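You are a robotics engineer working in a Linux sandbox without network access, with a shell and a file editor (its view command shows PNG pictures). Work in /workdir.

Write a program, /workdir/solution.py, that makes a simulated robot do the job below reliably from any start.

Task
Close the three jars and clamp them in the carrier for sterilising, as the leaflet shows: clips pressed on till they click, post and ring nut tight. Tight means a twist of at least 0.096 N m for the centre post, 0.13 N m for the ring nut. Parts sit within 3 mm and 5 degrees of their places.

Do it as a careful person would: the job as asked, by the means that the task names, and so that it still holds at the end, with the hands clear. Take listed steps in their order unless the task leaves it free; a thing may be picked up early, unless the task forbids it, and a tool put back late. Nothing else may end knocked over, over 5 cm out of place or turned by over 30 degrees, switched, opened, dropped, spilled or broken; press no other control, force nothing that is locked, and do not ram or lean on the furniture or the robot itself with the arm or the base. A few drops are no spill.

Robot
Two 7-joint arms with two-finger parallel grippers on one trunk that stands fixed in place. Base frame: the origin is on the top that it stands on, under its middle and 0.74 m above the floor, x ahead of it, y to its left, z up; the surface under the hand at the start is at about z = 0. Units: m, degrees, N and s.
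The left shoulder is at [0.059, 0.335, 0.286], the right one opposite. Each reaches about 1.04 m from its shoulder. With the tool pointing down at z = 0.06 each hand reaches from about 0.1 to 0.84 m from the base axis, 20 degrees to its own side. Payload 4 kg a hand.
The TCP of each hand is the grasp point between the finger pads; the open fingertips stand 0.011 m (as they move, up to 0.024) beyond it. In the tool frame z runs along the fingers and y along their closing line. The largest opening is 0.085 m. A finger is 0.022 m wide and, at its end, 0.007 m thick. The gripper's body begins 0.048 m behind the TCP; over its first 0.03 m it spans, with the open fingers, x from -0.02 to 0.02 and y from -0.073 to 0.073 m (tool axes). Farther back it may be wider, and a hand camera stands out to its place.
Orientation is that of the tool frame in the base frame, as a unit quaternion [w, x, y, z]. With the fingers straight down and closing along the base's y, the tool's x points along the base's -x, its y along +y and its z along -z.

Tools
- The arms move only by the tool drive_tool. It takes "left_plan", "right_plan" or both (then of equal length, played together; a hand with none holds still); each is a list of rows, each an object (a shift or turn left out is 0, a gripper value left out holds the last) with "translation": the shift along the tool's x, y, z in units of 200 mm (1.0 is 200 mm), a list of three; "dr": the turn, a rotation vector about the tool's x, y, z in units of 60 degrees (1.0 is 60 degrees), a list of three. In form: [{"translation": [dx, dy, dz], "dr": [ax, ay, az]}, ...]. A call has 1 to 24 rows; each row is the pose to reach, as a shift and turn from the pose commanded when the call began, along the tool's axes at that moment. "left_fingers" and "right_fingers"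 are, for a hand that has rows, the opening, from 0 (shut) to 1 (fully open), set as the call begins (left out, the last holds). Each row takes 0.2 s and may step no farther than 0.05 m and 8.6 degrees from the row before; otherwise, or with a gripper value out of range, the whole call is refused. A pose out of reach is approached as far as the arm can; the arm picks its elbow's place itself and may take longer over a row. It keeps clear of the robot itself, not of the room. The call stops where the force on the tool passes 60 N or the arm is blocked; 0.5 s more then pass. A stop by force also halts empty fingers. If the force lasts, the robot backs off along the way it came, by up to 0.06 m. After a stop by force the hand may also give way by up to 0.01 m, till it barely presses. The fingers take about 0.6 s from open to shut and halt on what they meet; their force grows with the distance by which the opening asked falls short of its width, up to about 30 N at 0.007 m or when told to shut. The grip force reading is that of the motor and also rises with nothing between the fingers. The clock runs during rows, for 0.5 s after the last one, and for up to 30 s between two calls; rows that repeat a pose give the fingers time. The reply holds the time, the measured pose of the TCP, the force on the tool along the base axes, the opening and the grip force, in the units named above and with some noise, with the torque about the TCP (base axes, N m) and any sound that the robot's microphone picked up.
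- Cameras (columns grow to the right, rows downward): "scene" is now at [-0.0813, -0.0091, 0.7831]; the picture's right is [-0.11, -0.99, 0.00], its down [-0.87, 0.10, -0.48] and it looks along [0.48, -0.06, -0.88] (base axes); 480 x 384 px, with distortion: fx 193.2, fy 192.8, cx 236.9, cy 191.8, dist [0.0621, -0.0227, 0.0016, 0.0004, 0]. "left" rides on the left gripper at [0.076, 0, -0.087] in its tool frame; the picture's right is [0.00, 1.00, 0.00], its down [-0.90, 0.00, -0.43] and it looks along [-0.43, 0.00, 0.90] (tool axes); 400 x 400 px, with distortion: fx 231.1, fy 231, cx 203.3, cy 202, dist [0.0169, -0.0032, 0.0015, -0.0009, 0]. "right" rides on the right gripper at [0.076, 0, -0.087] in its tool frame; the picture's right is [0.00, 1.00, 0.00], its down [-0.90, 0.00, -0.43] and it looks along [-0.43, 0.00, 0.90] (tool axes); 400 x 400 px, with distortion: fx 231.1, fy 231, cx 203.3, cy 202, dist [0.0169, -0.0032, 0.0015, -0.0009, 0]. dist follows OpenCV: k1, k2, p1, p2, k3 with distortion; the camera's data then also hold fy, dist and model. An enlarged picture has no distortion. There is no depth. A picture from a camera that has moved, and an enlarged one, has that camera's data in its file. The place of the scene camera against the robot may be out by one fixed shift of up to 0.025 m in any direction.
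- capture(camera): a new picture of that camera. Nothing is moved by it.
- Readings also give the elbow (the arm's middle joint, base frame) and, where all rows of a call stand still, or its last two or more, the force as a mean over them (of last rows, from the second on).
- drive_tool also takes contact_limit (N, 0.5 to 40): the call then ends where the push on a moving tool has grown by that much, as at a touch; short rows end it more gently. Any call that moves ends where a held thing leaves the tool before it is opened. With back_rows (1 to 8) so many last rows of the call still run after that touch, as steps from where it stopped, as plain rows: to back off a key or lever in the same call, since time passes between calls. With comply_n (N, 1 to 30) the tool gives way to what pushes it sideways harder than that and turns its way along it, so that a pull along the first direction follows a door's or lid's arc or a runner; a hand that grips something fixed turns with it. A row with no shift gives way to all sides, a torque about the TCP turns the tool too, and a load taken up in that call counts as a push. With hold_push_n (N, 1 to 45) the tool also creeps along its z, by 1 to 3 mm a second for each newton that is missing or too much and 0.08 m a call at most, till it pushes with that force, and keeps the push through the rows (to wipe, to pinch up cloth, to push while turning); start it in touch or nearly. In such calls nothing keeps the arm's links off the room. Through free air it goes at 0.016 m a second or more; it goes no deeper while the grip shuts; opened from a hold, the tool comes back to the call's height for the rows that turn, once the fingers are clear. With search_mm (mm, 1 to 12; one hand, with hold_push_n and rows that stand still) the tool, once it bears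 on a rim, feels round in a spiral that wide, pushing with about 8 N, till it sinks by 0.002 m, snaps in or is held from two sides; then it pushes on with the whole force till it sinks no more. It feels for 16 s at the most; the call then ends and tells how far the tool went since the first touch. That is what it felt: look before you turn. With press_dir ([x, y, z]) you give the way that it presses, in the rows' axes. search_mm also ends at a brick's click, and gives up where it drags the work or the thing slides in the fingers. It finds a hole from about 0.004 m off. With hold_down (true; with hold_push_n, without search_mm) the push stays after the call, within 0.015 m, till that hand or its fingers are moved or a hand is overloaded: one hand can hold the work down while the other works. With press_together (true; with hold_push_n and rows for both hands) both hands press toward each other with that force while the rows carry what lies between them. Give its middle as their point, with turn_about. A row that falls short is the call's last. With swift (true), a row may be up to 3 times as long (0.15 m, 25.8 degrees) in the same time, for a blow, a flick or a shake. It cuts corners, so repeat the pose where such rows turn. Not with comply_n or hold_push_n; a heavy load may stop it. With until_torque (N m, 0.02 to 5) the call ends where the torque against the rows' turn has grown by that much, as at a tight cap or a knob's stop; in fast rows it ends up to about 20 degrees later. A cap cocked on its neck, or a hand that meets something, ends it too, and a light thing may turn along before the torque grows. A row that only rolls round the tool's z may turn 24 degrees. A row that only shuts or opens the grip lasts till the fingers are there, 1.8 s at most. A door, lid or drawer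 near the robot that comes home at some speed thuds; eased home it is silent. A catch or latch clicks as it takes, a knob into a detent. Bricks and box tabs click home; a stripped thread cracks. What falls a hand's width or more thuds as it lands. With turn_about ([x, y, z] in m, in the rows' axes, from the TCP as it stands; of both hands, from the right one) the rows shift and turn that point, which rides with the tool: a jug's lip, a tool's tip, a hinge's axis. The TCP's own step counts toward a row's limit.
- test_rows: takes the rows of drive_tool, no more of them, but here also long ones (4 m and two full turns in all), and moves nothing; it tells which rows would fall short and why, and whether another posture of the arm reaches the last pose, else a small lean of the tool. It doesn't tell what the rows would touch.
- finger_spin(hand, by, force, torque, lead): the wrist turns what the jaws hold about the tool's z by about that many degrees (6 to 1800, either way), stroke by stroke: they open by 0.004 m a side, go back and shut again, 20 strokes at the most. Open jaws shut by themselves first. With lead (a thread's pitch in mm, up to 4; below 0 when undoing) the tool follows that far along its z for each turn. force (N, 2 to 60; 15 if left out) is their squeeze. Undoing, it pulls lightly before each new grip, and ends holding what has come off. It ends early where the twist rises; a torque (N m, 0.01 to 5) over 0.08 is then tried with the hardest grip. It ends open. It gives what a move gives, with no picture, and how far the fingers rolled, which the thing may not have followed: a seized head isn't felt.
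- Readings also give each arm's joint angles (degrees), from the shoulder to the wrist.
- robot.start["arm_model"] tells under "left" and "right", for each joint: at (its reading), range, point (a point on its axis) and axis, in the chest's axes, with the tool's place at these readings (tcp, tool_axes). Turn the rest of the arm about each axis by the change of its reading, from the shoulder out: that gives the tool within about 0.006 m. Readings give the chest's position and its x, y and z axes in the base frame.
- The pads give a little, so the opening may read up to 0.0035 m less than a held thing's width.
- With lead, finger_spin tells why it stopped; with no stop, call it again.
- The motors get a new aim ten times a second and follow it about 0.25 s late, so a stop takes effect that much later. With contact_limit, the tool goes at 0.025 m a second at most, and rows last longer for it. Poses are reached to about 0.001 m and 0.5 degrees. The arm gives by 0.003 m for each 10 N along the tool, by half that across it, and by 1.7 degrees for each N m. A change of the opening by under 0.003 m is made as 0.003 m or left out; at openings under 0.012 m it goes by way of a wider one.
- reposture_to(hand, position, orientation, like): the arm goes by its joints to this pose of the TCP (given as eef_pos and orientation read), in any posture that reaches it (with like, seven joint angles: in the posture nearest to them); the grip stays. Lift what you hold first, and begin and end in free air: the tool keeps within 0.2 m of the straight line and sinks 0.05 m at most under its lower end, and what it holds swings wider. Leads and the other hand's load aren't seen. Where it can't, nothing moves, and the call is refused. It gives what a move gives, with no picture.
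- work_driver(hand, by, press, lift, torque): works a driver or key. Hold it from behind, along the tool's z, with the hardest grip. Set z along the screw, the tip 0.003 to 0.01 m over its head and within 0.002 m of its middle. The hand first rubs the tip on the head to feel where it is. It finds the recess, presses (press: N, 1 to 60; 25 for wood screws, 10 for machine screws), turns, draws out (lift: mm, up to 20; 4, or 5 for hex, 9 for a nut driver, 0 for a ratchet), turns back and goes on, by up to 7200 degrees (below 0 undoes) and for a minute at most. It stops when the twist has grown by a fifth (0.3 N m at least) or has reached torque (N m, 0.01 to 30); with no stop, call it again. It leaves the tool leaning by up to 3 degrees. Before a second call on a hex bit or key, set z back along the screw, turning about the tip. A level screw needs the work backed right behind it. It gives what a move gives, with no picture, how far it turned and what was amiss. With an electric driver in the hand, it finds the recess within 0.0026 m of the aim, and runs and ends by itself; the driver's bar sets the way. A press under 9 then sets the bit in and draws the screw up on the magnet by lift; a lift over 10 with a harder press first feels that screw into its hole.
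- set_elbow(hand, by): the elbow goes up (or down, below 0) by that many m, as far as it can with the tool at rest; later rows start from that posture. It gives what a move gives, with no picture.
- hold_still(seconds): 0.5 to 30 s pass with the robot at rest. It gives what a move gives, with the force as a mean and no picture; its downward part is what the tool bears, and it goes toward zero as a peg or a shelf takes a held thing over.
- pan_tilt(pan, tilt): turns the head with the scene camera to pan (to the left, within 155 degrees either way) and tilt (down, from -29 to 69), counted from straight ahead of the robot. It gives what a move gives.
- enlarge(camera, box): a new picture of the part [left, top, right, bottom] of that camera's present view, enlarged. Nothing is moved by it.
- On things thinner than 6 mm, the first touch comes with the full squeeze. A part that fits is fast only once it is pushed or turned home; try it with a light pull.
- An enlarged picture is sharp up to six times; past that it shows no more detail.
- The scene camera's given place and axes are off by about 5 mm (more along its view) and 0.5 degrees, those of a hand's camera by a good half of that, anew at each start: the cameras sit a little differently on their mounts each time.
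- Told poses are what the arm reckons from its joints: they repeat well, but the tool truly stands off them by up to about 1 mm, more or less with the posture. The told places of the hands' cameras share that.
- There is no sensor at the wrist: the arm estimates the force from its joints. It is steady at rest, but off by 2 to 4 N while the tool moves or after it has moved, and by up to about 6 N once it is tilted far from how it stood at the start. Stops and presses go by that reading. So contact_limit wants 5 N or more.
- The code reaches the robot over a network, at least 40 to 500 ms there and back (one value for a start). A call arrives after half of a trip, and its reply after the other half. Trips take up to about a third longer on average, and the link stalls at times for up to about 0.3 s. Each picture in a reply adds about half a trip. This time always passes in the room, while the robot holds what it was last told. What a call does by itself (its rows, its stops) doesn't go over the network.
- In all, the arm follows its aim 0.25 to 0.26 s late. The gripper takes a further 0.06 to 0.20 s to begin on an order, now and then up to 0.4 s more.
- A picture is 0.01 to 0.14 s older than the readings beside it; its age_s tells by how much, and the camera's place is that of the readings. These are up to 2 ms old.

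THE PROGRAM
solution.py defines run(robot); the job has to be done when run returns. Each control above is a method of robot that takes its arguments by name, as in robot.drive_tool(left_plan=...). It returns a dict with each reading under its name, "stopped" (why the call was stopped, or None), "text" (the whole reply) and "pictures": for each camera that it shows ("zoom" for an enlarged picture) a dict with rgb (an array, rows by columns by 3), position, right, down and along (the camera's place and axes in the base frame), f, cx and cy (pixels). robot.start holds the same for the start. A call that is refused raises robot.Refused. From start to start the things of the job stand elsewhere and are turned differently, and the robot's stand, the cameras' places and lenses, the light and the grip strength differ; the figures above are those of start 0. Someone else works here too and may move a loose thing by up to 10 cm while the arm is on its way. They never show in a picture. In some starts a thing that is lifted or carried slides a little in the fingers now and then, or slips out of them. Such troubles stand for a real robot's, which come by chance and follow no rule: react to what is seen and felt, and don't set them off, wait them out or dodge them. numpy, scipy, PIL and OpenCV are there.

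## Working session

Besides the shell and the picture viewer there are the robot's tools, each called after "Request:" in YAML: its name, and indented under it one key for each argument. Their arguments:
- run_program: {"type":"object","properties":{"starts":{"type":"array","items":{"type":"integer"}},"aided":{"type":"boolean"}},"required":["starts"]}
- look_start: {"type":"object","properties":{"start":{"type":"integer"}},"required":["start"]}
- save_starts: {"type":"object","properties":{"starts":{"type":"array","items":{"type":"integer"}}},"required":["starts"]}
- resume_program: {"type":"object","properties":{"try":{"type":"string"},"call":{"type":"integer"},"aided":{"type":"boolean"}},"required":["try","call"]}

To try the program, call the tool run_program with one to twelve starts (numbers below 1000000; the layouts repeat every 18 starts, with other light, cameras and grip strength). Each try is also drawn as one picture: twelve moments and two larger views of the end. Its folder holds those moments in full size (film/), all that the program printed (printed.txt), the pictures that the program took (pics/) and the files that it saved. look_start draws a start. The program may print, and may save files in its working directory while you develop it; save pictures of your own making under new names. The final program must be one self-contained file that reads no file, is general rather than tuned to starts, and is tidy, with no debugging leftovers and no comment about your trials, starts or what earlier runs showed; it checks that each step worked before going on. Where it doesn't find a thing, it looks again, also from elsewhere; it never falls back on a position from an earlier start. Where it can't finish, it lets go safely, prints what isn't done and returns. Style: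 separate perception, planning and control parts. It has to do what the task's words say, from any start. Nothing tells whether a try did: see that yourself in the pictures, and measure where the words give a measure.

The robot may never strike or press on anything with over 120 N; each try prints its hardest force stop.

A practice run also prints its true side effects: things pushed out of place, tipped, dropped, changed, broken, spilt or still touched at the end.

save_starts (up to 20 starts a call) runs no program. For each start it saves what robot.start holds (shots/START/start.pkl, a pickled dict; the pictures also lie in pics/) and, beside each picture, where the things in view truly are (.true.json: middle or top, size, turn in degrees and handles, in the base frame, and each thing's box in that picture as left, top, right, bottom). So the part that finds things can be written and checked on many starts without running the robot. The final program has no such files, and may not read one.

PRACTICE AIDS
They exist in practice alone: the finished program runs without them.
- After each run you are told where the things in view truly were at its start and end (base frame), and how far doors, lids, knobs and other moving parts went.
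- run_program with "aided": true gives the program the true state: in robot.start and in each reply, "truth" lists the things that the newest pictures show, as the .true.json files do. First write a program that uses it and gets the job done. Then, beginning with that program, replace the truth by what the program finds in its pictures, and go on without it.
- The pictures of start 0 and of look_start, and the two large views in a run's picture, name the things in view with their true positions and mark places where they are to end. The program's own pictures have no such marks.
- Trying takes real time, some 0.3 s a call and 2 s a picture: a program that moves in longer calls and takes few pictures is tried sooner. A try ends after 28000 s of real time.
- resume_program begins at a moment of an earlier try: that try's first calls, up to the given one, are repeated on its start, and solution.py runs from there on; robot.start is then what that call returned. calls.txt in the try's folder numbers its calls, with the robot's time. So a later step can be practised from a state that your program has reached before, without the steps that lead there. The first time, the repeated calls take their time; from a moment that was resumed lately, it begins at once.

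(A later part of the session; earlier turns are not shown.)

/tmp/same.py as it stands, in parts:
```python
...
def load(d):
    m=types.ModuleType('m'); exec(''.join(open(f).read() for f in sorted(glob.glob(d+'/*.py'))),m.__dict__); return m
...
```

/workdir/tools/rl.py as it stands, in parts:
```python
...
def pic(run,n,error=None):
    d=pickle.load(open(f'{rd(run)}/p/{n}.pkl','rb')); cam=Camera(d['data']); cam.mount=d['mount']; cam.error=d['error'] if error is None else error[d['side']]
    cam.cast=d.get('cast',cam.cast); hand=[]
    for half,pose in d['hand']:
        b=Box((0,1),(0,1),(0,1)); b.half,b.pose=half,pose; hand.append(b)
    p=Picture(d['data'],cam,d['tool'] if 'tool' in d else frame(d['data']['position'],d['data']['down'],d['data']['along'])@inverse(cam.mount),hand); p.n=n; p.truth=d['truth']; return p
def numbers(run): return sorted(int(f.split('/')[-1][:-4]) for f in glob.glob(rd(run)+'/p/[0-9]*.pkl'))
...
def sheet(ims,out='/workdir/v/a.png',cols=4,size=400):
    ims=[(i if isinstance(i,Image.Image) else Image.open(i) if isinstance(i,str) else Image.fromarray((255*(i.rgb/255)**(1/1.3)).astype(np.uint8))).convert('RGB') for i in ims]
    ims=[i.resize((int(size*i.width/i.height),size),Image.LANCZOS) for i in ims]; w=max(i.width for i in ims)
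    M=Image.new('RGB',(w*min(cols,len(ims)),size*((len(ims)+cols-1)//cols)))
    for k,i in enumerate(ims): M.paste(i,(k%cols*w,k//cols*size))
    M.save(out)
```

```bash
cd /workdir; cat src/48_moves.py
```

```text
# ======================================================================================
# Planning: the assembly and the moves that build it
# ======================================================================================

ANY_YAW = range(0, 360, 15)
MAX_PITCH, MAX_SLOPE = 60, 32
GRIP_ROOM = 2.5 * MM


class Seat:
    """The place of one part: an offset from its base, and the yaws it may have, in the carrier's axes.

    rise is the height above that place at which the part comes clear of it. Lengths are given in millimetres.
    """

    def __init__(self, kind, carrier, base, offset, rise, yaws=ANY_YAW):
        self.kind, self.carrier, self.base, self.yaws = kind, carrier, base, yaws
        self.offset, self.rise, self.part = np.array(offset) * MM, rise * MM, None

    def support(self):
        return self.base.part if self.base else self.carrier

    def poses(self):
        origin = frame(self.support().pose[:3, 3], self.carrier.pose[:3, 1], Z) @ shift(self.offset)
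        return np.array([origin @ turn(Z, yaw) for yaw in self.yaws])

    def nearest_pose(self, pose):
        """The pose on the seat that is turned most like a given one."""
        if self.yaws is ANY_YAW:
            return frame(self.poses()[0, :3, 3], pose[:3, 1], Z)
        return min(self.poses(), key=lambda goal: gap(pose, goal)[1])


def assembly(carrier):
    """The seats, in the order of the leaflet."""
    post = Seat(POST, carrier, None, (0, 0, 14.3), 14.7)
    jars = [Seat(JAR, carrier, None, ring[:3, 3] / MM + 8.7 * Z, 14) for ring in RING_PLACES]
    holder = Seat(HOLDER, carrier, post, (0, 0, 98.5), 25.8, (0, 120, 240))
    return [post, *jars,
            *(Seat(SEAL, carrier, jar, (0, 0, 70.5), 9.5, [bearing(jar.offset)]) for jar in jars),
            *(Seat(LID, carrier, jar, (0, 0, 73), 7) for jar in jars),
            *(Seat(CLIP, carrier, jar, (0, 0, 63), 25, (30, 210)) for jar in jars),
            holder, Seat(NUT, carrier, holder, (0, 0, 16.2), 10.6)]


def way_in(kind, goal):
    """The poses through which a part comes to its seat, to be let go in the last of them.

    A seal fits too closely to go on level. With its far side tipped up, its inner edge by the tab is
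    hooked against the jar's neck; that leaves all the play to the far side, which is then rolled down.
    Last, it draws the jar back to the middle of its ring.
    """
    if kind is not SEAL:
        return [goal]
    inner_edge = shift(SEAL.solids[0].bore * X)
    steps = (3.5, 13.5, 12), (3.5, 4, 12), (-2.3, 3.2, 12), (-2.3, 1.3, 0), (0.3, 1.3, 0)
    return [goal @ inner_edge @ shift(outward * MM, 0, height * MM) @ turn(Y, lean) @ inverse(inner_edge)
            for outward, height, lean in steps]


def way_down(goal, grip, seat=None):
    """The tool's poses as it sets a part down, on its seat or on the board, and draws back."""
    tools = (way_in(seat.kind, goal) if seat else [goal]) @ grip
    return [lifted(goal @ grip, seat.rise + 0.016 if seat else 0.02), *tools, backed_off(tools[-1])]


def resting_on(kind, attitude, spot):
    """The pose in which a kind, turned as given, has its middle over a spot and touches that spot's level."""
    pose = shift(spot) @ attitude @ shift(-kind.middle)
    return lifted(pose, spot[2] - carry(pose, kind.hull)[:, 2].min())


def come_to_rest(kind, pose):
    """The pose that a part takes on the board once it is let go: that of the nearest of its rests."""
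    up = max((pose[:3, :3] @ (rest * (side, side, 1)) for rest in kind.rests for side in (1, -1)), key=lambda up: up[2])
    attitude = turn(np.cross(up, Z), angle_between(up, Z)) @ shift(-pose[:3, 3]) @ pose
    return resting_on(kind, attitude, np.r_[carry(pose, kind.middle)[:2], BOARD_TOP])


def with_up(up):
    """Attitudes, turned all ways, in which a direction of a part points up."""
    return [turn(Z, yaw) @ inverse(frame(np.zeros(3), np.cross(up, Z + 0.1 * X), up)) for yaw in range(0, 360, 30)]


def spun_level(part):
    """A part's pose, where it is round spun about its axis till its y is level."""
    if part.kind.period or not 3 < part.tilt() < 177:
        return part.pose
    return frame(part.pose[:3, 3], np.cross(Z, part.pose[:3, 2]), part.pose[:3, 2])


class Move:
    """An arm comes along a way, takes a part with a grip and sets it down at one of the goals, maybe on a seat."""

    def __init__(self, arm, part, grip, way, goals, cost, seat):
        self.arm, self.part, self.grip, self.way = arm, part, grip, way
        self.goals, self.cost, self.seat = goals, cost, seat


class Planner:
    """Finds the next move that brings a part nearer to its seat. It rates no more than PATIENCE poses for each way."""

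    PATIENCE = 2500
    SPOTS = np.r_[grid(ticks(-0.125, 0.125, 0.05), (-0.27, -0.23, -0.19, -0.15, 0.15, 0.19, 0.23), (BOARD_TOP,)),
                  grid((-0.115,), (-0.1, -0.05, 0, 0.05, 0.1), (BOARD_TOP,))]

    def __init__(self, space):
        self.space, self.failed, self.rated, self.patience = space, [], {}, self.PATIENCE

    def shun(self, move):
        """Makes moves dear that take or leave a part much as this one did."""
        self.failed += [(move.arm, move.way[2]), (move.arm, move.goals[0] @ move.grip.pose)]

    def failures(self, arm, tools):
        return sum((norm(tools[:, :3, 3] - tool[:3, 3]) < 0.03) & (turns_between(tools, tool) < 25)
                   for other, tool in self.failed if other is arm)

    def usable(self, arm, tools):
        """Whether the hand points far enough down, closes nearly level and is within reach."""
        level = np.abs(tools[:, 2, 1]) < np.sin(np.radians(MAX_SLOPE))
        return (pitch(tools) < MAX_PITCH) & level & arm.kinematics.within_reach(tools)

    def grip_room(self, part, grip, tool):
        """The least clearance of the hand as it closes, lifts and comes in."""
        room = self.space.hand_room(np.array([tool, lifted(tool, 0.02)]), empty_hand(grip.width), [part]).min()
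        if room < GRIP_ROOM:
            return room
        way = np.array([backed_off(tool, back) for back in (0, 0.015, 0.03, BACK_OFF)])
        return min(room, self.space.hand_room(way, empty_hand(grip.opening), [part]).min())

    def rate(self, arm, part, grip, tool):
        """The hand's clearance with a grip at a pose, and the arm's stances for it."""
        key = arm, part, grip.width, *np.round(tool[:3].ravel(), 4)
        if key not in self.rated:
            room = self.grip_room(part, grip, tool)
            self.rated[key] = room, arm.router.stances(tool) if room > GRIP_ROOM else (np.zeros((0, 7)), np.zeros(0))
            self.patience -= 1
        return self.rated[key]

    def holds(self, arm, part, grips, tools, costs, posture):
        """Ways to hold a part with the tool in some poses, each with its grip: (cost, index, posture).

        They are rated in batches, the likelier ones first, and each batch is given with its best first.
        """
        def rated(indices):
            for index in itertools.takewhile(lambda _: self.patience > 0, indices):
                room, stances = self.rate(arm, part, grips[index], tools[index])
                effort, taken = easiest(stances, posture)
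                if np.isfinite(effort):
                    yield costs[index] + 15000 * max(0, 0.009 - room) + 0.7 * effort, index, taken

        costs = costs + 0.5 * pitch(tools) + 300 * np.abs(tools[:, 2, 1]) + 200 * self.failures(arm, tools)
        order = np.argsort(costs + 0.3 * turns_between(tools, arm.kinematics.forward(posture[None])[0][0]))
        self.patience -= 0.5
        holds = rated(order[self.usable(arm, tools)[order]])
        while batch := sorted(itertools.islice(holds, 14), key=lambda hold: hold[0]):
            yield from batch

    def picks(self, arm, part, grips):
        """The grips with which an arm can take a part: (cost, grip, posture)."""
        part.pose = spun_level(part)
        tools = part.pose @ np.reshape([grip.approach for grip in grips], (-1, 4, 4))
        costs = np.array([grip.cost for grip in grips])
        for cost, index, posture in self.holds(arm, part, grips, tools, costs, arm.posture):
            yield cost, grips[index], posture

    def places(self, arm, part, grip, goals, posture, seat):
        """The goals at which a part so held can be set down: (cost, index)."""
        costs = 3 * angle_between(goals[:, :3, 2], Z) + 1500 * np.maximum(0, -self.space.aside(arm, goals[:, :3, 3]))
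        for cost, index, _ in self.holds(arm, part, [grip] * len(goals), goals @ grip.pose, costs, posture):
            if arm.router.can_follow(way_down(goals[index], grip.pose, seat)):
                yield cost, index

    def way_to(self, part, grip):
        """The tool's poses as it comes from above the clutter, takes a part and lifts it."""
        tool = part.pose @ grip.approach
        height = self.space.clutter() + 5 * MM - empty_hand(grip.opening).lowest(backed_off(tool)[None])[0]
        return [lifted(backed_off(tool), max(height, 0)), backed_off(tool), tool, lifted(tool, 0.03)]

    def can_take(self, arm, part, grip, way):
        """Whether the arm can go all the way, and the part has room to turn in line with the fingers."""
        turned = carry(way[2] @ inverse(grip.pose), part.kind.outline)
        room = nearest(self.space.ground + self.space.booth + MAST, turned).min()
        return room > -3 * MM and arm.router.can_follow(way)

    def moves(self, arm, part, grips, goals, seat=None, leads_on=lambda index: True):
        """Moves that bring a part to a goal, on a seat or else to one from which it can be taken further."""
        for cost, grip, posture in self.picks(arm, part, grips):
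            way = self.way_to(part, grip)
            if self.can_take(arm, part, grip, way):
                places = (place for place in self.places(arm, part, grip, goals, posture, seat) if leads_on(place[1]))
                for extra, first in itertools.islice(places, 1):
                    others = (goals[index] for _, index in itertools.islice(places, 3))
                    yield Move(arm, part, grip, way, itertools.chain([goals[first]], others), cost + extra, seat)

    def spots(self, arm, part):
        """A few free places on the board, well apart, where an arm works at ease."""
        spots = carry(self.space.board, self.SPOTS)
        room = nearest(self.space.solids([part]), spots + 0.01 * Z)
        room = np.minimum(room, self.space.furniture_room(spots) - 0.04) - part.kind.radius
        free = (room > 0.012) & (norm((spots - arm.kinematics.shoulder)[:, :2]) > 0.3)
        order = np.argsort(norm(self.SPOTS - (0.01, 0.2 * arm.sign, 0)) - 6 * np.minimum(room, 0.04))
        chosen = []
        for spot in spots[order[free[order]]]:
            if all(norm(spot - other) > 0.07 for other in chosen):
                chosen.append(spot)
        return chosen[:5]

    def seating(self, arm, part, seat):
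        return self.moves(arm, part, [grip for grip in GRIPS[part.kind] if grip.seats], seat.poses(), seat)

    def relocation(self, arm, part, seat, grips, attitudes, next_ways):
        """Moves to a spot on the board, in one of some attitudes, from which one of some ways leads on."""
        @functools.cache
        def leads_on(index):
            pose, part.pose = part.pose, come_to_rest(part.kind, goals[index])
            found = any(any(way(self.space.arms_for(part.middle(), arm)[0], part, seat)) for way in next_ways)
            part.pose = pose
            return found

        goals = [resting_on(part.kind, attitude, spot) for spot in self.spots(arm, part) for attitude in attitudes]
        return self.moves(arm, part, grips, np.reshape(goals, (-1, 4, 4)), leads_on=leads_on)

    def standing_up(self, arm, part, seat):
        """Moves that leave a part standing, or leaning so little that it comes to stand."""
        attitudes = [turn(Z, yaw) @ turn(heading(way), lean) for lean in SAFE_LEANS.get(part.kind, (0,))
                     for way in range(0, 360, 30 if lean else 360) for yaw in range(0, 360, 30)]
        return self.relocation(arm, part, seat, GRIPS[part.kind], attitudes, [self.seating])

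    def laying_aside(self, arm, part, seat, grips=None, further=()):
        """Moves that leave a part lying flat, or else as it lies now, but so that it can be seated or stood up next."""
        flat = [attitude for rest in part.kind.rests[1:2] if abs(rest[2]) < 0.5
                for side in (1, -1) for attitude in with_up(rest * (side, side, 1))]
        for attitudes in (flat, with_up(part.pose[2, :3])):
            yield from self.relocation(arm, part, seat, GRIPS[part.kind] if grips is None else grips, attitudes,
                                       further or [self.seating, self.standing_up])

    def fetching(self, arm, part, seat):
        """Moves that only get a part into the open, where it can be turned as needed."""
        return self.laying_aside(arm, part, seat, further=[self.laying_aside])

    def digging_out(self, arm, part, seat):
        return self.laying_aside(arm, part, seat, skew_grips(part.kind), [self.standing_up, self.laying_aside])

    def next_move(self, seat):
        """The simplest move for any of the loose parts that belong on a seat; one on the carrier goes first."""
        self.rated.clear()
        parts = self.space.loose(seat.kind)
        parts = [part for part in parts if norm((part.middle() - seat.carrier.middle())[:2]) < CARRIER.radius] or parts
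        stages = (self.seating,), (self.standing_up, self.laying_aside, self.fetching), (self.digging_out,)
        for choice, way in (pair for ways in stages for pair in itertools.product((0, 1), ways)):
            moves = []
            for part in parts:
                self.patience = self.PATIENCE
                moves += itertools.islice(way(self.space.arms_for(part.middle())[choice], part, seat), 3)
            if moves:
                move, self.patience = min(moves, key=lambda move: move.cost), self.PATIENCE
                move.goals = list(move.goals)
                return move
        raise Unreachable(f"no {seat.kind.name} can be reached")
```

```bash
cd /workdir; cat src/42_space.py | sed -n 1,215p
```

```text
# ======================================================================================
# Planning: free space and routes
# ======================================================================================

FULL_OPENING = 0.085
SIDE_WALL = -0.388


def fingertip(opening):
    """How far the fingertips stand beyond the TCP; they swing forward as they close."""
    link = 57.15 * MM
    sine = opening / (2 * link) - 0.094
    return 11 * MM + link * (np.sqrt(1 - sine ** 2) - 0.759)


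def hand_solids(opening):
    """The gripper with its camera and wrist, in the tool frame."""
    half, tip = opening / 2 / MM, fingertip(opening) / MM
    solids = [block(*extents) for extents in (
        ((-25, 25), (-40, 40), (-48, -75)), ((-39, 39), (-42, 42), (-72, -300)), ((-60, 0), (-20, 20), (-80, -140)),
        ((50, 102), (-26, 26), (-76, -135)), ((0, 88), (-47, 47), (-130, -200)))]
    for side in (1, -1):
        solids += [block((-width, width), (side * inner, side * outer), zs) for width, inner, outer, zs in (
            (11, half, half + 7.5, (tip, tip - 38)), (8, half, half + 14, (tip - 4, tip - 34)),
            (15, half + 1, half + 34, (tip - 31, tip - 48)), (20, half + 2, max(half + 34, 60), (tip - 44, -60)),
            (20, 0, max(half + 34, 69), (-48, -105)))]
        knuckle, root = np.array([[0, side * (half + 7.5), tip - 44.5], [0, side * 13.2, -77.5]]) * MM
        solids.append(block((-19.5, 19.5), (-6, 6), (-5, 57), frame(knuckle, Y, root - knuckle)))
    return solids


def towel_solid(board):
    return Box((-0.305, 0), (-0.415, -0.45), (0.42, 0.75), board)


def booth_solids(board):
    """The furniture round the work board, whose frame lies on the table under the board's middle."""
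    leaflet = board @ shift(0.155, 0, 0) @ turn(Y, 36)
    return [Box((-0.21, 0.45), (SIDE_WALL, -0.42), (0, 1.0), board),
            Box((-0.16, 0.45), (SIDE_WALL + 0.012, -0.42), (0.58, 1.0), board),  # room for the elbow's housing
            Box((-0.21, -0.16), (-0.372, -0.425), (0, 1.0), board),  # the wall's front post
            Box((-0.64, 0), (-0.405, -0.455), (0.705, 0.765), board),  # towel rail
            Box((-0.64, -0.58), (-0.41, -0.45), (0.71, 1.5), board),  # its stay
            Box((0.35, 0.45), (-0.44, 0.65), (0, 1.0), board),  # back wall
            Box((0.29, 0.45), (0.53, 0.66), (0, 1.0), board),  # its left post
            Box((0.29, 0.45), (-0.36, -0.44), (0, 1.0), board),  # its right post
            Box((-0.30, 0.45), (-0.46, 0.65), (0.96, 1.1), board),  # roof
            Box((0, 0.2), (-0.39, 0.075), (0, 0.34), leaflet),
            Box((0.01, 0.26), (0.37, 0.62), (0, 0.08), board)]  # cloth


MAST = [Box((-0.15, 0.07), (-0.055, 0.055), (0, 0.06)), Box((-0.2, 0.04), (-0.04, 0.04), (0, 0.9)),
        Box((-0.28, -0.02), (-0.12, 0.12), (0.72, 1.0))]


class Load:
    """What a hand is like as it moves: its opening, and the part in it with its pose in the tool frame.

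    origin is where the part was taken from; seen is the hold as the hand's camera makes it out, and with what clarity.
    """

    def __init__(self, opening, part=None, hold=None, origin=None):
        self.opening, self.part, self.hold, self.origin = opening, part, hold, origin
        self.seen, self.clarity = hold, 0.0
        self.solids = hand_solids(opening)
        self.corners = np.concatenate([solid.corners() for solid in self.solids])
        self.cargo = carry(hold, part.kind.outline) if part else np.zeros((0, 3))

    def slid(self, seen):
        """The load after its part has slid to where it is now seen."""
        load = Load(self.opening, self.part, seen @ inverse(self.seen) @ self.hold, self.origin)
        load.seen, load.clarity = seen, self.clarity
        return load

    def lowest(self, tools):
        """The height of the lowest point of hand and cargo at each of a stack of tool poses."""
        return (tools[:, 2, :3] @ np.r_[self.corners, self.cargo].T).min(1) + tools[:, 2, 3]


@functools.cache
def empty_hand(opening):
    return Load(opening)


def softened(room):
    """The clearance from something that is better avoided, but need not be: it gets tight, but never blocked."""
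    return np.where(room < 0.01, 0.005 + 0.005 * np.exp(np.minimum(room - 0.01, 0) / 0.02), room)


class Workspace:
    """Everything that an arm has to keep clear of.

    Balls cover the arm: a link's lies a share of the way from one joint to another, the hand's at an x, y and z.
    """

    LINK_BALLS = [*((1, 3, share, 0.058) for share in (0.25, 0.45, 0.65, 0.85)), (1, 3, 1.0, 0.072),
                  *((3, 5, share, 0.052) for share in (0.25, 0.5, 0.75)), (3, 5, 1.0, 0.06),
                  (5, 6, 0.5, 0.047), (5, 6, 1.0, 0.044)]
    HAND_BALLS = [(0, 0, -0.1, 0.055), (0, 0, -0.02, 0.055), (0, 0.04, -0.06, 0.04), (0, -0.04, -0.06, 0.04),
                  (0.08, 0, -0.11, 0.055)]
    UPPER_ARM, SWAY = np.array([share for start, _, share, _ in LINK_BALLS if start == 1]), 0.012

    def __init__(self, arms, board):
        self.arms, self.parts = arms, []
        self.columns = [Cylinder(radius, heights, pose=shift(arm.kinematics.shoulder))
                        for arm in arms for radius, heights in ((49, (-300, -70)), (66, (-70, 55)))]
        self.furnish(board)

    def furnish(self, board):
        self.board, self.towel, self.booth = board, towel_solid(board), booth_solids(board)
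        self.ground = [Box((-1.2, 1.2), (-1.4, 1.4), (-1, 0)), Box(*BOARD.extents, board)]

    def in_booth(self, points):
        """Whether points lie ahead of the trunk and on this side of the wall."""
        return (points[..., 0] > 0.09) & (carry(inverse(self.board), points)[..., 1] > SIDE_WALL)

    def aside(self, arm, points):
        """How far points lie from the middle of the board towards an arm's own side."""
        return arm.sign * carry(inverse(self.board), points)[..., 1]

    def arms_for(self, point, busy=None):
        """Both arms, the handier for a point first; near the middle that is the one at work."""
        return sorted(self.arms,
                      key=lambda arm: 0.24 * (arm is not busy if busy else arm.resting) - self.aside(arm, point))

    def settled(self, kind, pose):
        """A measured pose, made level and set on the ground where it is nearly so."""
        middle, axis = carry(pose, kind.middle), max(pose[:3, :3].T, key=lambda axis: abs(axis[2]))
        axis = axis * np.sign(axis[2])
        if 0.01 < angle_between(axis, Z) < 2 and (kind.period or abs(pose[2, 2]) > 0.9):
            pose = turned_about(pose, middle, np.cross(axis, Z), angle_between(axis, Z))
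        height = nearest(self.ground, carry(pose, kind.surface)).min()
        if kind is SEAL and height > STICK_HEIGHT / 2:
            height -= STICK_HEIGHT
        return shift(0, 0, -height) @ pose if abs(height) < 3 * MM else pose

    def solids(self, without=()):
        return [solid for part in self.standing(without) for solid in part.placed(part.kind.solids)]

    def landing(self, kind, pose):
        """Where a part would land that fell straight down from a pose."""
        solids = self.ground + self.solids()
        while (room := nearest(solids, carry(pose, kind.outline)).min()) > 1 * MM:
            pose = shift(0, 0, -room) @ pose
        return pose

    def booth_room(self, points, radii=0.0):
        return np.minimum(nearest(self.booth, points) - radii, softened(self.towel.distance(points) - radii))

    def furniture_room(self, points):
        return np.minimum(self.booth_room(points), nearest(MAST, points))

    def balls(self, arm, postures):
        """The tool's poses, and spheres that cover the arm's links and then its hand."""
        tool, points, _ = arm.kinematics.forward(postures)
        links = [points[:, a] + share * (points[:, b] - points[:, a]) for a, b, share, _ in self.LINK_BALLS]
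        hand = np.array(self.HAND_BALLS)
        centres = np.concatenate([np.stack(links, 1), carry(tool, hand[:, :3])], 1)
        return tool, centres, np.r_[[ball[3] for ball in self.LINK_BALLS], hand[:, 3]]

    def link_room(self, centres, radii, sway):
        """The clearance of an arm's links from the booth and the parts. The elbow's place is unsure by some sway."""
        count, upper = len(self.LINK_BALLS), len(self.UPPER_ARM)
        solids = self.ground + [part.bounds() for part in self.standing()]
        return np.min([(nearest(solids, centres[:, :count]) - radii[:count]).min(1),
                       self.booth_room(centres[:, :count], radii[:count]).min(1),
                       (nearest(self.booth, centres[:, :upper]) - radii[:upper] - sway * self.UPPER_ARM).min(1)], 0)

    def body_room(self, arm, centres, radii):
        """The clearance of an arm from the robot itself.

        A resting arm sets out only after the other has gone to rest, so that is where it has to expect it.
        """
        count, other = len(self.LINK_BALLS), next(other for other in self.arms if other is not arm)
        others = self.balls(other, (other.rest_posture if arm.resting else other.posture)[None])[1][0]
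        apart = norm(centres[:, :, None] - others) - radii - radii[:, None] - 0.02
        own = norm(centres[:, count:, None] - centres[:, None, :4]) - radii[:4] - radii[count:, None]
        return np.min([apart.min((1, 2)), own.min((1, 2)), (nearest(MAST, centres[:, :count]) - radii[:count]).min(1),
                       (nearest(self.columns, centres[:, 7:]) - radii[7:]).min(1)], 0)

    def arm_room(self, arm, postures):
        _, centres, radii = self.balls(arm, postures)
        return np.minimum(self.link_room(centres, radii, self.SWAY), self.body_room(arm, centres, radii))

    def clutter(self):
        """The height to which loose parts may reach. They can be anywhere, so the hands cross the table above it."""
        fitted = [part.kind for part in self.parts if part.fitted or part.held]
        return BOARD_TOP + max([kind.extents[2, 1] for kind in STOCK if fitted.count(kind) < STOCK[kind]], default=0)

    def standing(self, without=()):
        return [part for part in self.parts if not (part.held or part.lost or part in without)]

    def loose(self, *kinds):
        return [part for part in self.standing() if part.kind in kinds and not part.fitted]

    def hand_room(self, tools, load, without=()):
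        """The clearance of the hand alone at each of a stack of tool poses; the ground and what is fitted need less."""
        corners = carry(tools, load.corners)
        room = np.minimum(self.furniture_room(corners) - 2 * MM, nearest(self.ground, corners) + 2 * MM).min(1)
        for part in self.standing(without):
            kind, local = part.kind, inverse(tools) @ part.pose
            near = np.flatnonzero(nearest(load.solids, carry(local, kind.middle)) < kind.radius + 0.03)
            for points in (kind.outline, kind.surface):
                if len(near):
                    distance = nearest(load.solids, carry(local[near], points)).min(1)
                    room[near] = np.minimum(room[near], distance + 1.5 * MM * part.fitted)
                    near = near[(distance > 0) & (distance < 0.01 + 0.12 * kind.radius)]
        return np.minimum(room, 0.03)

    def cargo_room(self, tools, load):
        if not load.part:
            return np.full(len(tools), np.inf)
        points = carry(tools, load.cargo)
        return np.minimum(nearest(self.ground + self.solids(), points), self.furniture_room(points)).min(1)
```

```bash
cd /workdir; awk -F'[][|]' '$2>=494' runs/030_start61/log.txt | grep -E "next_move|SETBACK|fit (jar|seal) |identify|lower|press|CLEAR|!!" | grep -v "c0\.[0-3].*identify" | cut -c1-175 | head -90; cd tools; OMP_NUM_THREADS=1 python3 - <<'E'
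from rl import *
sheet([pic('030_start103',n) for n in (493,496,499)],cols=3,size=400)
E
```

```text
[497|1005s]   fit seal 0.82/270 c1.05 (415.4,235.4,19.6|y179.9 t0.0) d [0.2 0.4 1.6] 0.1 TRUE(411,235,19|y-89 t0 z18-21)
[501|1014s] !! drive_tool stopped in row 18 (left hand): the held thing left the tool; the commanded pose is now the measured 
[501|1014s] line_up SETBACK the left arm was stopped: stopped in row 18 (left hand): the held thing left the tool; the commanded pose is now the measured one
[501|1014s] CLEAR HAND <run_path>.Setback: the left arm was stopped: stopped in row 18 (left hand): the held thing left the tool; the commanded pose is n
[512|1032s]   identify seal 0.27 c0.21 (376.7,-18.0,104.1|y48.0 t36.2) mid [379.6 -15.8 105.2] TRUE(447,24,11|y15 t0 z10-13) [506, 509, 512]
[527|1062s]   identify seal 0.79 c1.01 (445.8,28.0,12.0|y-75.1 t0.6) mid [446.7  24.5  13.2] TRUE(447,24,11|y15 t0 z10-13) [521, 524, 527]
[527|1062s] next_move left seal (318.3,235.6,18.0|y179.9 t0.0) w10/0 pitch 29->29 SEAT (383.2,-5.4,89.2|y60.1 t0.0) cost 354 cpu 0.8
[533|1078s]   fit seal 0.81/142 c0.80 (319.4,235.0,19.5|y179.9 t0.0) d [ 1.1 -0.7  1.5] 0.0 TRUE(315,235,19|y-90 t0 z18-21)
[538|1086s]   fit seal 0.58/37 c0.33 (318.9,234.1,19.6|y179.6 t0.0) d [-0.5 -0.9  1.6] 0.3 TRUE(315,235,19|y-90 t0 z18-21)
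[544|1102s] !! reposture_to stopped (left hand): the held thing left the tool; the commanded pose is now the measured one
[544|1102s] line_up SETBACK the left arm was stopped: stopped (left hand): the held thing left the tool; the commanded pose is now the measured one
[544|1102s] CLEAR HAND <run_path>.Setback: the left arm was stopped: stopped (left hand): the held thing left the tool; the commanded pose is now the mea
[554|1118s]   identify seal 0.81 c1.01 (332.1,205.7,17.3|y-54.3 t9.1) mid [334.2 202.6  18. ] TRUE(335,202,16|y35 t9 z8-25) [548, 551, 554]
[554|1118s] next_move left seal (222.8,235.1,18.0|y179.9 t0.0) w10/0 pitch 29->29 SEAT (383.2,-5.4,89.2|y60.1 t0.0) cost 673 cpu 0.4
[562|1132s]   fit seal 0.81/144 c0.84 (223.3,234.9,19.2|y-180.0 t0.0) d [ 0.4 -0.2  1.2] 0.1 TRUE(219,235,19|y-90 t0 z18-21)
[567|1139s]   fit seal 0.67/35 c0.44 (223.0,234.9,19.7|y-179.2 t0.0) d [-0.2 -0.1  1.7] 0.7 TRUE(219,235,19|y-89 t0 z18-21)
[575|1155s] !! REFUSED reposture_to was refused: it found no way there; nothing moved
[579|1161s]   fit jar 0.31/30 c0.18 (382.6,-7.0,20.3|y-30.4 t0.0) d [-0.6 -1.5  1.6] 0.0 TRUE(381,-14,64|y169 t53 z13-114)
[582|1164s]   fit jar 0.35/167 c0.31 (384.4,-3.8,18.6|y-30.4 t0.0) d [ 1.2  1.7 -0.1] 0.0 TRUE(381,-14,64|y169 t53 z13-114)
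[598|1192s] press 7.3 mm above cpu 1.0
[605|1205s] press 8.3 mm above cpu 0.2
[613|1224s] press -2.6 mm above cpu 0.5
[627|1253s] press -19.5 mm above cpu 2.0
[629|1255s]   fit seal 0.23/278 c0.19 (383.7,-4.1,88.8|y56.7 t1.5) d [-0.6 -0.4 -0.5] 3.7 TRUE(447,24,11|y15 t0 z10-13)
[641|1288s]   fit seal 0.30/857 c0.09 (384.1,-5.7,89.3|y56.2 t8.0) d [-0.2 -1.9 -0.1] 8.8 TRUE(447,24,11|y15 t0 z10-13)
[641|1288s] CLEAR HAND <run_path>.Setback: the seal does not lie as it should
[652|1305s]   identify seal 0.24 c0.26 (374.9,14.7,92.9|y-99.4 t13.5) mid [374.6  11.1  94.2] TRUE(447,24,11|y15 t0 z10-13) [644, 647, 652]
[670|1335s]   identify seal 0.75 c1.02 (401.6,83.8,11.7|y31.0 t0.5) mid [404.7  85.7  12.9] TRUE(405,86,11|y-59 t180 z10-13) [662, 665, 670]
[670|1335s] next_move left seal (401.6,83.8,10.0|y31.0 t0.0) w10/0 pitch 0->0 SEAT (384.4,-3.8,89.2|y60.1 t0.0) cost 706 cpu 0.5
[675|1344s]   fit seal 0.76/155 c0.89 (401.8,83.9,11.6|y30.9 t0.0) d [0.2 0.1 1.6] 0.0 TRUE(405,86,11|y-59 t180 z10-13)
[681|1354s]   fit seal 0.70/63 c0.37 (401.8,84.0,12.0|y31.7 t0.0) d [0.  0.1 2. ] 0.8 TRUE(405,85,11|y-59 t180 z10-13)
[688|1362s]   fit jar 0.27/207 c0.19 (385.7,-1.1,18.6|y-30.4 t0.0) d [ 1.3  2.6 -0.1] 0.0 TRUE(384,-23,54|y-175 t75 z3-106)
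[701|1383s] press -16.7 mm above cpu 0.1
[708|1402s] press -8.6 mm above cpu 0.5
[710|1403s]   fit seal 0.23/280 c0.18 (385.6,-2.9,90.1|y61.9 t1.8) d [-0.3 -1.7  0.8] 2.6 TRUE(408,22,38|y-40 t113 z-4-81)
[722|1436s]   fit seal 0.29/853 c0.11 (384.9,-1.1,90.6|y57.0 t6.4) d [-0.7  0.1  1.1] 7.1 TRUE(408,22,38|y-40 t113 z-4-81)
[722|1436s] CLEAR HAND <run_path>.Setback: the seal does not lie as it should
[733|1454s]   identify seal 0.23 c0.24 (374.4,15.2,93.2|y24.3 t13.4) mid [378.   16.6  93.7] TRUE(408,22,38|y-40 t113 z-4-81) [725, 728, 733]
[750|1487s]   identify seal 0.15 c0.09 (297.5,-75.7,20.3|y-109.8 t24.8) mid [296.1 -79.2  19.9] TRUE(408,22,38|y-40 t113 z-4-81) [743, 747, 750]
[760|1503s]   identify seal 0.42 c0.37 (402.0,10.4,31.1|y85.8 t33.8) mid [402.1  14.1  30.1] TRUE(408,22,38|y-40 t113 z-4-81) [753, 756, 760]
[771|1523s]   identify seal 0.18 c0.14 (315.2,-91.2,33.4|y157.8 t10.4) mid [311.7 -89.7  34. ] TRUE(408,22,38|y-40 t113 z-4-81) [764, 767, 771]
[781|1540s]   identify seal 0.26 c0.18 (434.7,52.6,96.4|y-137.1 t10.1) mid [431.9  50.   97. ] TRUE(408,22,38|y-40 t113 z-4-81) [775, 778, 781]
[781|1540s]   identify seal 0.62 c0.73 (445.8,28.1,10.4|y-167.3 t1.4) mid [442.2  27.4  11.6] TRUE(447,24,11|y15 t0 z10-13) [775, 778, 781]
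[790|1563s]   identify seal 0.76 c1.07 (445.5,28.5,11.7|y-75.0 t0.1) mid [446.4  25.   13. ] TRUE(447,24,11|y15 t0 z10-13) [784, 787, 790]
[801|1584s]   identify seal 0.51 c0.04 (297.9,-58.8,89.2|y-171.8 t0.4) mid [294.3 -59.3  90.4] TRUE(408,22,38|y-40 t113 z-4-81) [794, 797, 801]
[801|1584s]   identify seal 0.50 c0.05 (297.8,-58.8,89.2|y-147.8 t0.3) mid [294.8 -60.7  90.5] TRUE(408,22,38|y-40 t113 z-4-81) [794, 797, 801]
[810|1604s]   identify seal 0.60 c0.81 (445.8,27.8,10.2|y-167.0 t2.4) mid [442.2  27.1  11.4] TRUE(447,24,11|y15 t0 z10-13) [804, 807, 810]
[819|1623s]   identify seal 0.78 c0.96 (445.8,28.6,11.8|y-113.0 t0.3) mid [444.4  25.2  13.1] TRUE(447,24,11|y15 t0 z10-13) [813, 816, 819]
[819|1623s]   identify seal 0.59 c0.79 (445.9,27.9,9.5|y-165.4 t1.6) mid [442.4  27.   10.6] TRUE(447,24,11|y15 t0 z10-13) [804, 807, 810]
[819|1623s] next_move SETBACK no seal can be reached
[830|1645s]   identify seal 0.84 c0.99 (332.6,206.1,16.9|y-54.0 t8.9) mid [334.7 203.   17.7] TRUE(335,202,16|y35 t9 z8-25) [822, 826, 830]
[842|1673s]   identify seal 0.76 c1.05 (446.1,28.6,12.2|y-75.0 t0.2) mid [447.   25.1  13.5] TRUE(447,24,11|y15 t0 z10-13) [835, 839, 842]
[851|1689s]   identify seal 0.75 c1.03 (446.0,28.6,11.8|y-74.9 t0.5) mid [447.   25.1  13. ] TRUE(447,24,11|y15 t0 z10-13) [845, 848, 851]
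[866|1720s]   identify seal 0.29 c0.17 (408.9,-8.1,22.9|y-157.2 t18.5) mid [405.9  -9.1  25. ] TRUE(447,24,11|y15 t0 z10-13) [860, 863, 866]
[875|1736s]   identify seal 0.35 c0.20 (401.6,13.8,21.9|y54.9 t36.1) mid [404.3  16.5  22. ] TRUE(408,22,38|y-40 t113 z-4-81) [869, 872, 875]
[884|1753s]   identify seal 0.38 c0.14 (401.0,6.9,24.5|y57.4 t42.9) mid [403.7   9.6  24.3] TRUE(408,22,38|y-40 t113 z-4-81) [878, 881, 884]
[893|1770s]   identify seal 0.66 c0.98 (445.6,28.8,11.2|y-74.9 t1.5) mid [446.6  25.3  12.5] TRUE(447,24,11|y15 t0 z10-13) [887, 890, 893]
[903|1799s]   identify seal 0.78 c0.99 (445.8,28.5,12.2|y-125.1 t0.7) mid [443.7  25.5  13.5] TRUE(447,24,11|y15 t0 z10-13) [896, 899, 903]
[903|1799s]   identify seal 0.20 c0.05 (438.0,-18.0,105.5|y157.6 t15.8) mid [434.5 -16.5 105.7] TRUE(408,22,38|y-40 t113 z-4-81) [887, 890, 893]
[903|1799s] next_move SETBACK no seal can be reached
[914|1823s]   identify seal 0.82 c1.00 (332.5,205.4,16.9|y-54.1 t8.8) mid [334.6 202.3  17.7] TRUE(335,202,16|y35 t9 z8-25) [906, 910, 914]
[923|1840s]   identify seal 0.78 c0.93 (445.9,28.5,11.7|y-110.2 t0.3) mid [444.7  25.1  13. ] TRUE(447,24,11|y15 t0 z10-13) [917, 920, 923]
[933|1866s]   identify seal 0.79 c1.02 (445.7,28.5,12.3|y-126.0 t0.3) mid [443.6  25.5  13.6] TRUE(447,24,11|y15 t0 z10-13) [926, 929, 933]
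[933|1866s] next_move SETBACK no seal can be reached
```

View /workdir/v/a.png

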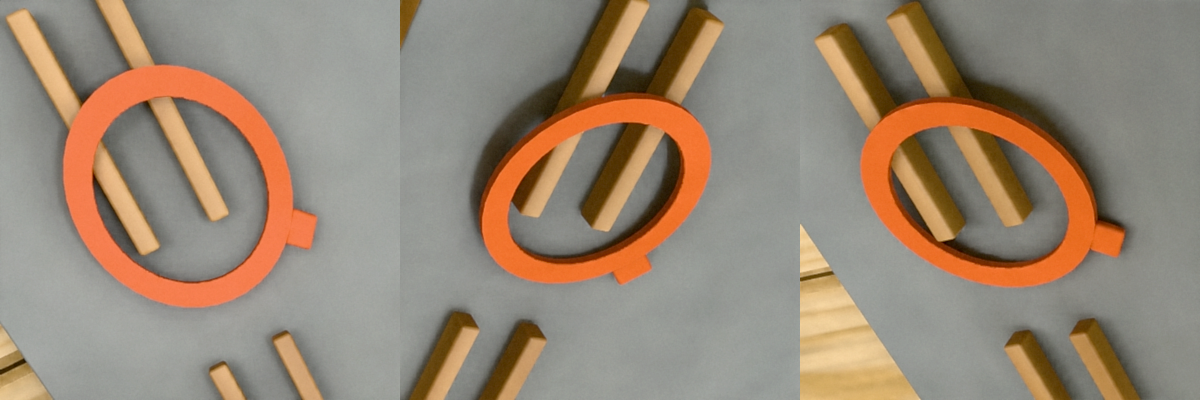

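```bash
cd /workdir; awk -F'[][|]' '$2>=562 && $2<=590' runs/030_start61/log.txt | grep -v "fit held_seal 0.[0-3]" | cut -c1-200; cd tools;  OMP_NUM_THREADS=1 python3 - <<'E'
from rl import *
last=None
for n in numbers('030_start61'):
    if 440<n<600:
        d=pickle.load(open(f'/workdir/runs/030_start61/p/{n}.pkl','rb'))
        j=[(t['centre'],t['tilt']) for t in d['truth'] if 'jar' in t['name'] and 'leaf' not in t['name'] and abs(t['centre'][0]-0.383)<0.03 and abs(t['centre'][1]+0.01)<0.03]
        if j and j!=last: print(n,j); last=j
E
```

```text
[562|1132s]   fit seal 0.81/144 c0.84 (223.3,234.9,19.2|y-180.0 t0.0) d [ 0.4 -0.2  1.2] 0.1 TRUE(219,235,19|y-90 t0 z18-21)
[563|1135s]     . drive l 7 {'contact_limit': 8} [189.6 234.3  41. ] F [1.4, 0.2, 2.0] Mz 0.13 o 0.0221 g 0.1 
[565|1138s]     . drive l 1 {'fingers': 0.0} [190.  234.2  41.2] F [1.5, 0.2, 2.0] Mz 0.13 o 0.0099 g 39.8 
[567|1139s]   fit seal 0.67/35 c0.44 (223.0,234.9,19.7|y-179.2 t0.0) d [-0.2 -0.1  1.7] 0.7 TRUE(219,235,19|y-89 t0 z18-21)
[567|1139s]   fit held_seal 0.70/35 c0.38 (222.6,234.9,22.8|y-179.3 t2.2) d [-0.5  0.   4.7] 2.2 TRUE(219,235,19|y-89 t0 z18-21)
[567|1139s] measure_hold hold (-40.1,0.7,4.4|y-0.8 t151.2) seen (-37.4,0.8,0.4|y-0.8 t148.9) cpu 0.2
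[568|1142s]     . drive l 4  [190.  235.1  66.1] F [-0.9, -0.7, 1.6] Mz -0.06 o 0.0099 g 40.3 
[570|1143s]   fit held_seal 0.66/34 c0.39 (222.6,235.8,47.5|y-179.3 t2.2) d [ 0.  0. -0.] 0.0 TRUE(219,236,44|y-89 t0 z43-46)
[570|1143s]   fit held_seal 0.72/38 c0.38 (223.7,235.6,44.4|y-178.0 t7.2) d [ 1.1 -0.3 -3.5] 5.1 TRUE(219,236,44|y-89 t0 z43-46)
[570|1143s] pick  cpu 0.8
[571|1146s]     . drive l 5  [189.5 234.9 250.7] F [-0.1, -0.5, 1.2] Mz -0.1 o 0.0099 g 39.8 
[572|1149s]     . repos l 0  [317.1  33.9 265.1] F [-1.3, 1.0, 1.6] Mz 0.12 o 0.0099 g 39.7 
[573|1151s]     . repos l 0  [447.8 -99.7 347.9] F [2.7, -0.3, 0.0] Mz -0.38 o 0.0099 g 39.3 
[574|1155s]     . repos l 0  [ 559.7 -131.8  401.2] F [0.5, -1.3, -0.9] Mz 0.08 o 0.0099 g 39.7 
[575|1155s] !! REFUSED reposture_to was refused: it found no way there; nothing moved
[576|1160s]     . drive l 19  [399.8  23.5 138.4] F [-0.6, -0.5, 0.9] Mz -0.1 o 0.0099 g 39.5 
[578|1161s]   fit held_seal 0.56/34 c0.25 (383.4,-5.2,119.6|y60.3 t2.2) d [-0. -0.  0.] 0.0 TRUE(385,-2,116|y151 t0 z115-117)
[578|1161s]   fit held_seal 0.68/35 c0.35 (382.6,-6.3,114.9|y60.4 t5.5) d [-0.8 -1.1 -4.9] 3.4 TRUE(385,-2,116|y151 t0 z115-117)
[579|1161s]   fit jar 0.31/30 c0.18 (382.6,-7.0,20.3|y-30.4 t0.0) d [-0.6 -1.5  1.6] 0.0 TRUE(381,-14,64|y169 t53 z13-114)
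[580|1163s]     . drive l 1  [420.9  10.6 147.2] F [-1.8, 0.2, 0.9] Mz -0.2 o 0.0099 g 40.2 
[582|1164s]   fit jar 0.35/167 c0.31 (384.4,-3.8,18.6|y-30.4 t0.0) d [ 1.2  1.7 -0.1] 0.0 TRUE(381,-14,64|y169 t53 z13-114)
[583|1166s]     . drive l 1  [398.7  23.3 138. ] F [-1.8, -0.9, 0.9] Mz -0.15 o 0.0099 g 39.9 
[584|1167s]     . drive l 3  [400.3  24.9 126.4] F [-0.4, -0.8, 2.7] Mz 0.02 o 0.0099 g 39.4 
[586|1169s]   fit held_seal 0.61/34 c0.43 (384.5,-3.6,108.0|y60.4 t2.2) d [-0. -0. -0.] 0.0 TRUE(386,0,105|y151 t1 z104-107)
[586|1169s]   fit held_seal 0.69/35 c0.46 (383.8,-4.6,104.2|y60.6 t6.0) d [-0.7 -1.  -4.1] 3.8 TRUE(386,0,105|y151 t1 z104-107)
[586|1169s] line_up (384.4,-3.8,89.2|y60.1 t0.0) cpu 1.8
[587|1170s]     . drive l 2  [404.3  31.8 123.4] F [-2.0, 0.3, 2.2] Mz 0.06 o 0.0099 g 40.0 
[588|1174s]     . drive l 14 {'contact_limit': 20} [400.3  23.9 114.4] F [-1.0, -0.8, 3.1] Mz -0.03 o 0.0099 g 40.2 
[589|1175s]     . drive l 1 {'fingers': 0.259} [400.9  25.7 113.4] F [-0.9, 1.6, 0.0] Mz -0.03 o 0.0221 g 0.0 
[590|1177s]     . drive l 3  [389.6   6.4 153.3] F [-1.0, -0.4, -1.8] Mz 0.1 o 0.0221 g 0.1 
441 [([0.383, -0.006, 0.059], 0)]
506 [([0.381, -0.014, 0.064], 53)]
```

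```bash
cd /workdir; cat src/42_space.py | sed -n 215,420p
```

```text
    def rooms(self, arm, postures, load, floor=-1.0, sway=SWAY):
        """Two rows of clearances for an arm with its load: from the things around, and from the robot itself."""
        tools, centres, radii = self.balls(arm, postures)
        around = np.min([self.link_room(centres, radii, sway), self.hand_room(tools, load),
                         self.cargo_room(tools, load), softened(load.lowest(tools) - floor)], 0)
        return np.array([around, self.body_room(arm, centres, radii)])


def keeps_margin(room, margin):
    """Whether a way keeps a margin. It may begin or end with less, if it gets no worse than there."""
    if room.min() >= margin:
        return True
    tight = np.flatnonzero(room < margin)
    lead = tight[tight == np.arange(len(tight))]
    tail = tight[tight == len(room) - len(tight) + np.arange(len(tight))]
    return len(np.union1d(lead, tail)) == len(tight) and all(
        room[run].min() > min(room[end], room[-1]) - 2 * MM for run, end in ((lead, 0), (tail, -1)) if len(run))


def keeps_clear(rooms, margin):
    return all(keeps_margin(room, margin) for room in rooms)


def easiest(stances, start):
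    """The least cost of getting from a posture into one of some stances, and that stance."""
    postures, costs = stances
    costs = costs + np.abs(postures - start).max(1)
    return (costs.min(), postures[costs.argmin()]) if len(costs) else (np.inf, None)


class Router:
    """Finds ways for one arm. A route is a list of ("rows", poses) and ("joints", posture)."""

    MARGIN = 0.012
    SWING_MARGIN = 0.018
    WEIGHTS = np.array([1, 1, 0.8, 0.8, 0.4, 0.4, 0.1])
    SLACK, JOINT_STEP = 7, 9
    PATIENCE, LONG_PATIENCE = 150, 4000
    LIFTS = np.array([0, 0.03, 0.06, 0.1, 0.14, 0.2])

    def __init__(self, arm, space):
        self.arm, self.space, self.kinematics = arm, space, arm.kinematics
        self.random, self.refused = np.random.default_rng(0), []

    def able_for(self, postures, legs):
        """The cost of starting the short straight legs of a job from each posture; infinite if it fails."""
        if not len(postures):
            return np.zeros(0)
        trace, able = self.kinematics.follow(postures, polyline([legs[0], *legs], step=0.03))
        room = self.space.arm_room(self.arm, trace.reshape(-1, 7)).reshape(trace.shape[:2]).min(1)
        slack = self.kinematics.slack(trace).min(1)
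        cost = 3 * np.maximum(0, 25 - slack) + 3000 * np.maximum(0, 0.035 - room) + 100 * (postures[:, 5] < -10)
        return np.where(able & (slack > self.SLACK) & (room > 0.005), cost, np.inf)

    def can_follow(self, legs):
        return np.isfinite(self.able_for(self.kinematics.postures(legs[0]), legs)).any()

    def stances(self, pose):
        """A few postures that reach a pose with some room to spare, and what each of them costs."""
        postures = self.kinematics.postures(pose, swivel_step=18)
        if not len(postures):
            return postures, np.zeros(0)
        slack, room = self.kinematics.slack(postures), self.space.arm_room(self.arm, postures)
        costs = 3 * np.maximum(0, 25 - slack) + 3000 * np.maximum(0, 0.035 - room) + 100 * (postures[:, 5] < -10)
        good = (slack > self.SLACK + 1) & (room > 0.006)
        return postures[good], costs[good]

    @staticmethod
    def raised(pose, height):
        return shift(0, 0, max(0, height - pose[2, 3])) @ pose

    def straight(self, start, path, load):
        """The posture in which a path of poses ends, or None if it is not free."""
        trace, able = self.kinematics.follow(start[None], path)
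        trace = np.r_[start[None], trace[0]]
        slack = self.kinematics.slack(trace)
        if not able[0] or slack.min() < min(self.SLACK, slack[0] - 0.5):
            return None
        share = np.array([0, 1 / 3, 2 / 3])[:, None]
        fine = np.r_[(trace[:-1, None] + share * np.diff(trace, axis=0)[:, None]).reshape(-1, 7), trace[-1:]]
        return trace[-1] if keeps_clear(self.space.rooms(self.arm, fine, load), self.MARGIN) else None

    def trace(self, path):
        """The postures of the arm on a path, from the present one on."""
        start = self.arm.posture[None]
        return np.r_[start, self.kinematics.follow(start, path)[0][0]]

    def paced(self, path):
        """A path with further rows wherever a joint could not keep up, for then the elbow would stray."""
        counts = np.ceil(np.abs(np.diff(self.trace(path), axis=0)).max(1) / self.JOINT_STEP)
        return np.concatenate([line(a, b, rows=count) for a, b, count in zip([self.arm.aim, *path], path, counts)])

    def sure_rows(self, path):
        """How many rows of a path the arm may take at once.

        Near things they are few where it is wayward: by a joint's stop, or with a straight shoulder or wrist.
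        """
        trace = self.trace(path)
        room = self.space.arm_room(self.arm, trace)
        if room.min() < min(3 * MM, room[0] - 3 * MM):
            return 0
        wayward = np.abs(trace[:, [1, 5]]).min() < 18 or self.kinematics.slack(trace).min() < 18
        return 5 if room.min() < 0.05 and wayward else 24

    def by_rows(self, legs, load):
        here, goal = self.arm.aim, legs[0]
        lowest = min(here[2, 3], goal[2, 3])
        if norm(here[:2, 3] - goal[:2, 3]) > 0.05:
            across = line(here, goal)
            lowest = max(lowest, self.space.clutter() + self.MARGIN + (across[:, 2, 3] - load.lowest(across)).max())
        options = []
        for extra, height in itertools.product((0, -1, 1), lowest + self.LIFTS):
            top, over = self.raised(here, height), self.raised(goal, height)
            rise = line(here, top) if height > here[2, 3] else []
            fall = line(over, goal) if height > goal[2, 3] else []
            options.append(np.array([*rise, *line(top, over, extra_turns=extra), *fall]))
        for path in sorted(options, key=lambda path: len(path) + 100 * path[:, 2, 3].max()):
            end = self.straight(self.arm.posture, path, load) if len(path) < 70 else None
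            if end is not None and self.able_for(end[None], legs)[0] < 110:
                return [("rows", path)]
        return None

    def swing_rooms(self, a, b, load):
        """Postures on the way of a joint move, and the clearances in each."""
        postures = np.linspace(a, b, int(np.abs(b - a).max() / 3) + 2)
        rooms = self.space.rooms(self.arm, postures, load, self.space.clutter(), sway=0)
        for posture in self.refused:
            rooms[1, np.abs(postures - posture).max(1) < 10] = 0
        return postures, rooms

    def swing_is_free(self, a, b, load):
        return keeps_clear(self.swing_rooms(a, b, load)[1], self.SWING_MARGIN)

    def swings(self, start, goals, load, patience):
        """Postures that lead from start to one of some goals by free joint moves (two random trees that meet)."""
        for goal in goals:
            if self.swing_is_free(start, goal, load):
                return [goal]
        trees = [[[start]], [[goal] for goal in goals]]
        for attempt, goal in zip(range(patience), itertools.cycle(goals)):
            aim = start + self.random.uniform() * (goal - start) + self.random.normal(0, min(30 + attempt, 80), 7)
            aim = np.clip(aim, self.kinematics.low + 10, self.kinematics.high - 10)
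            ends = []
            for tree in trees[::1 if attempt % 2 else -1]:
                way = min(tree, key=lambda way: norm((way[-1] - aim) * self.WEIGHTS))
                reached = self.free_stretch(way[-1], aim, load)
                if reached is None:
                    break
                tree.append(way + [reached])
                ends.append(aim := reached)
            if len(ends) == 2 and np.allclose(*ends):
                return self.shortened(trees[0][-1] + trees[1][-1][-2::-1], load)
        return None

    def free_stretch(self, a, b, load):
        """The farthest posture on the way from a to b that a free joint move reaches, if it is worth the move."""
        postures, rooms = self.swing_rooms(a, b, load)
        tight = np.flatnonzero((rooms < np.minimum(rooms[:, :1] - 0.5 * MM, self.SWING_MARGIN)).any(0))
        good = np.flatnonzero(rooms.min(0)[:tight[0] if len(tight) else None] > self.SWING_MARGIN + 2 * MM)
        return postures[good[-1]] if len(good) and good[-1] > 2 else None

    def shortened(self, postures, load):
        for _ in range(8 * len(postures)):
            first, last = np.sort(self.random.uniform(0, len(postures) - 1, 2))
            i, j = int(first), int(last)
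            a = postures[i] + (first - i) * (postures[i + 1] - postures[i])
            b = postures[j] + (last - j) * (postures[j + 1] - postures[j])
            if j - i > 1 and self.swing_rooms(a, b, load)[1].min() > self.SWING_MARGIN:
                postures = postures[:i + 1] + [a, b] + postures[j + 1:]
        kept = [0]
        while kept[-1] < len(postures) - 1:
            kept.append(next((j for j in range(len(postures) - 1, kept[-1] + 1, -1)
                              if self.swing_is_free(postures[kept[-1]], postures[j], load)), kept[-1] + 1))
        return [postures[index] for index in kept[1:]]

    def into_posture(self, posture, load):
        swings = self.swings(self.arm.posture, [posture], load, self.LONG_PATIENCE)
        return swings and [("joints", between) for between in swings]

    def by_joints(self, legs, load, patience=PATIENCE):
        start, route = self.arm.posture, []
        for height in (height for height in (0.25, 0.2, 0.15, 0.1) if height > self.arm.aim[2, 3] + 0.015):
            path = line(self.arm.aim, self.raised(self.arm.aim, height))
            end = self.straight(start, path, load)
            if end is not None and self.space.rooms(self.arm, end[None], load).min() > self.SWING_MARGIN:
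                start, route = end, [("rows", path)]
                break
        for lift in (0.25, 0.0):
            above = self.raised(legs[0], lift)
            descent = line(above, legs[0])
            postures = self.kinematics.postures(above)
            cost = self.able_for(postures, [above, *legs]) + np.abs(postures - start).max(1)
            goals = [postures[index] for index in np.argsort(cost)[:4]
                     if np.isfinite(cost[index]) and self.straight(postures[index], descent, load) is not None]
            if swings := self.swings(start, goals, load, patience):
                return route + [("joints", posture) for posture in swings] + [("rows", descent)]
        return None

    def route(self, legs, load, patience):
        """A way to the first of some poses, arriving in a posture that can go on through the others."""
        return self.by_rows(legs, load) or self.by_joints(legs, load, patience)
```

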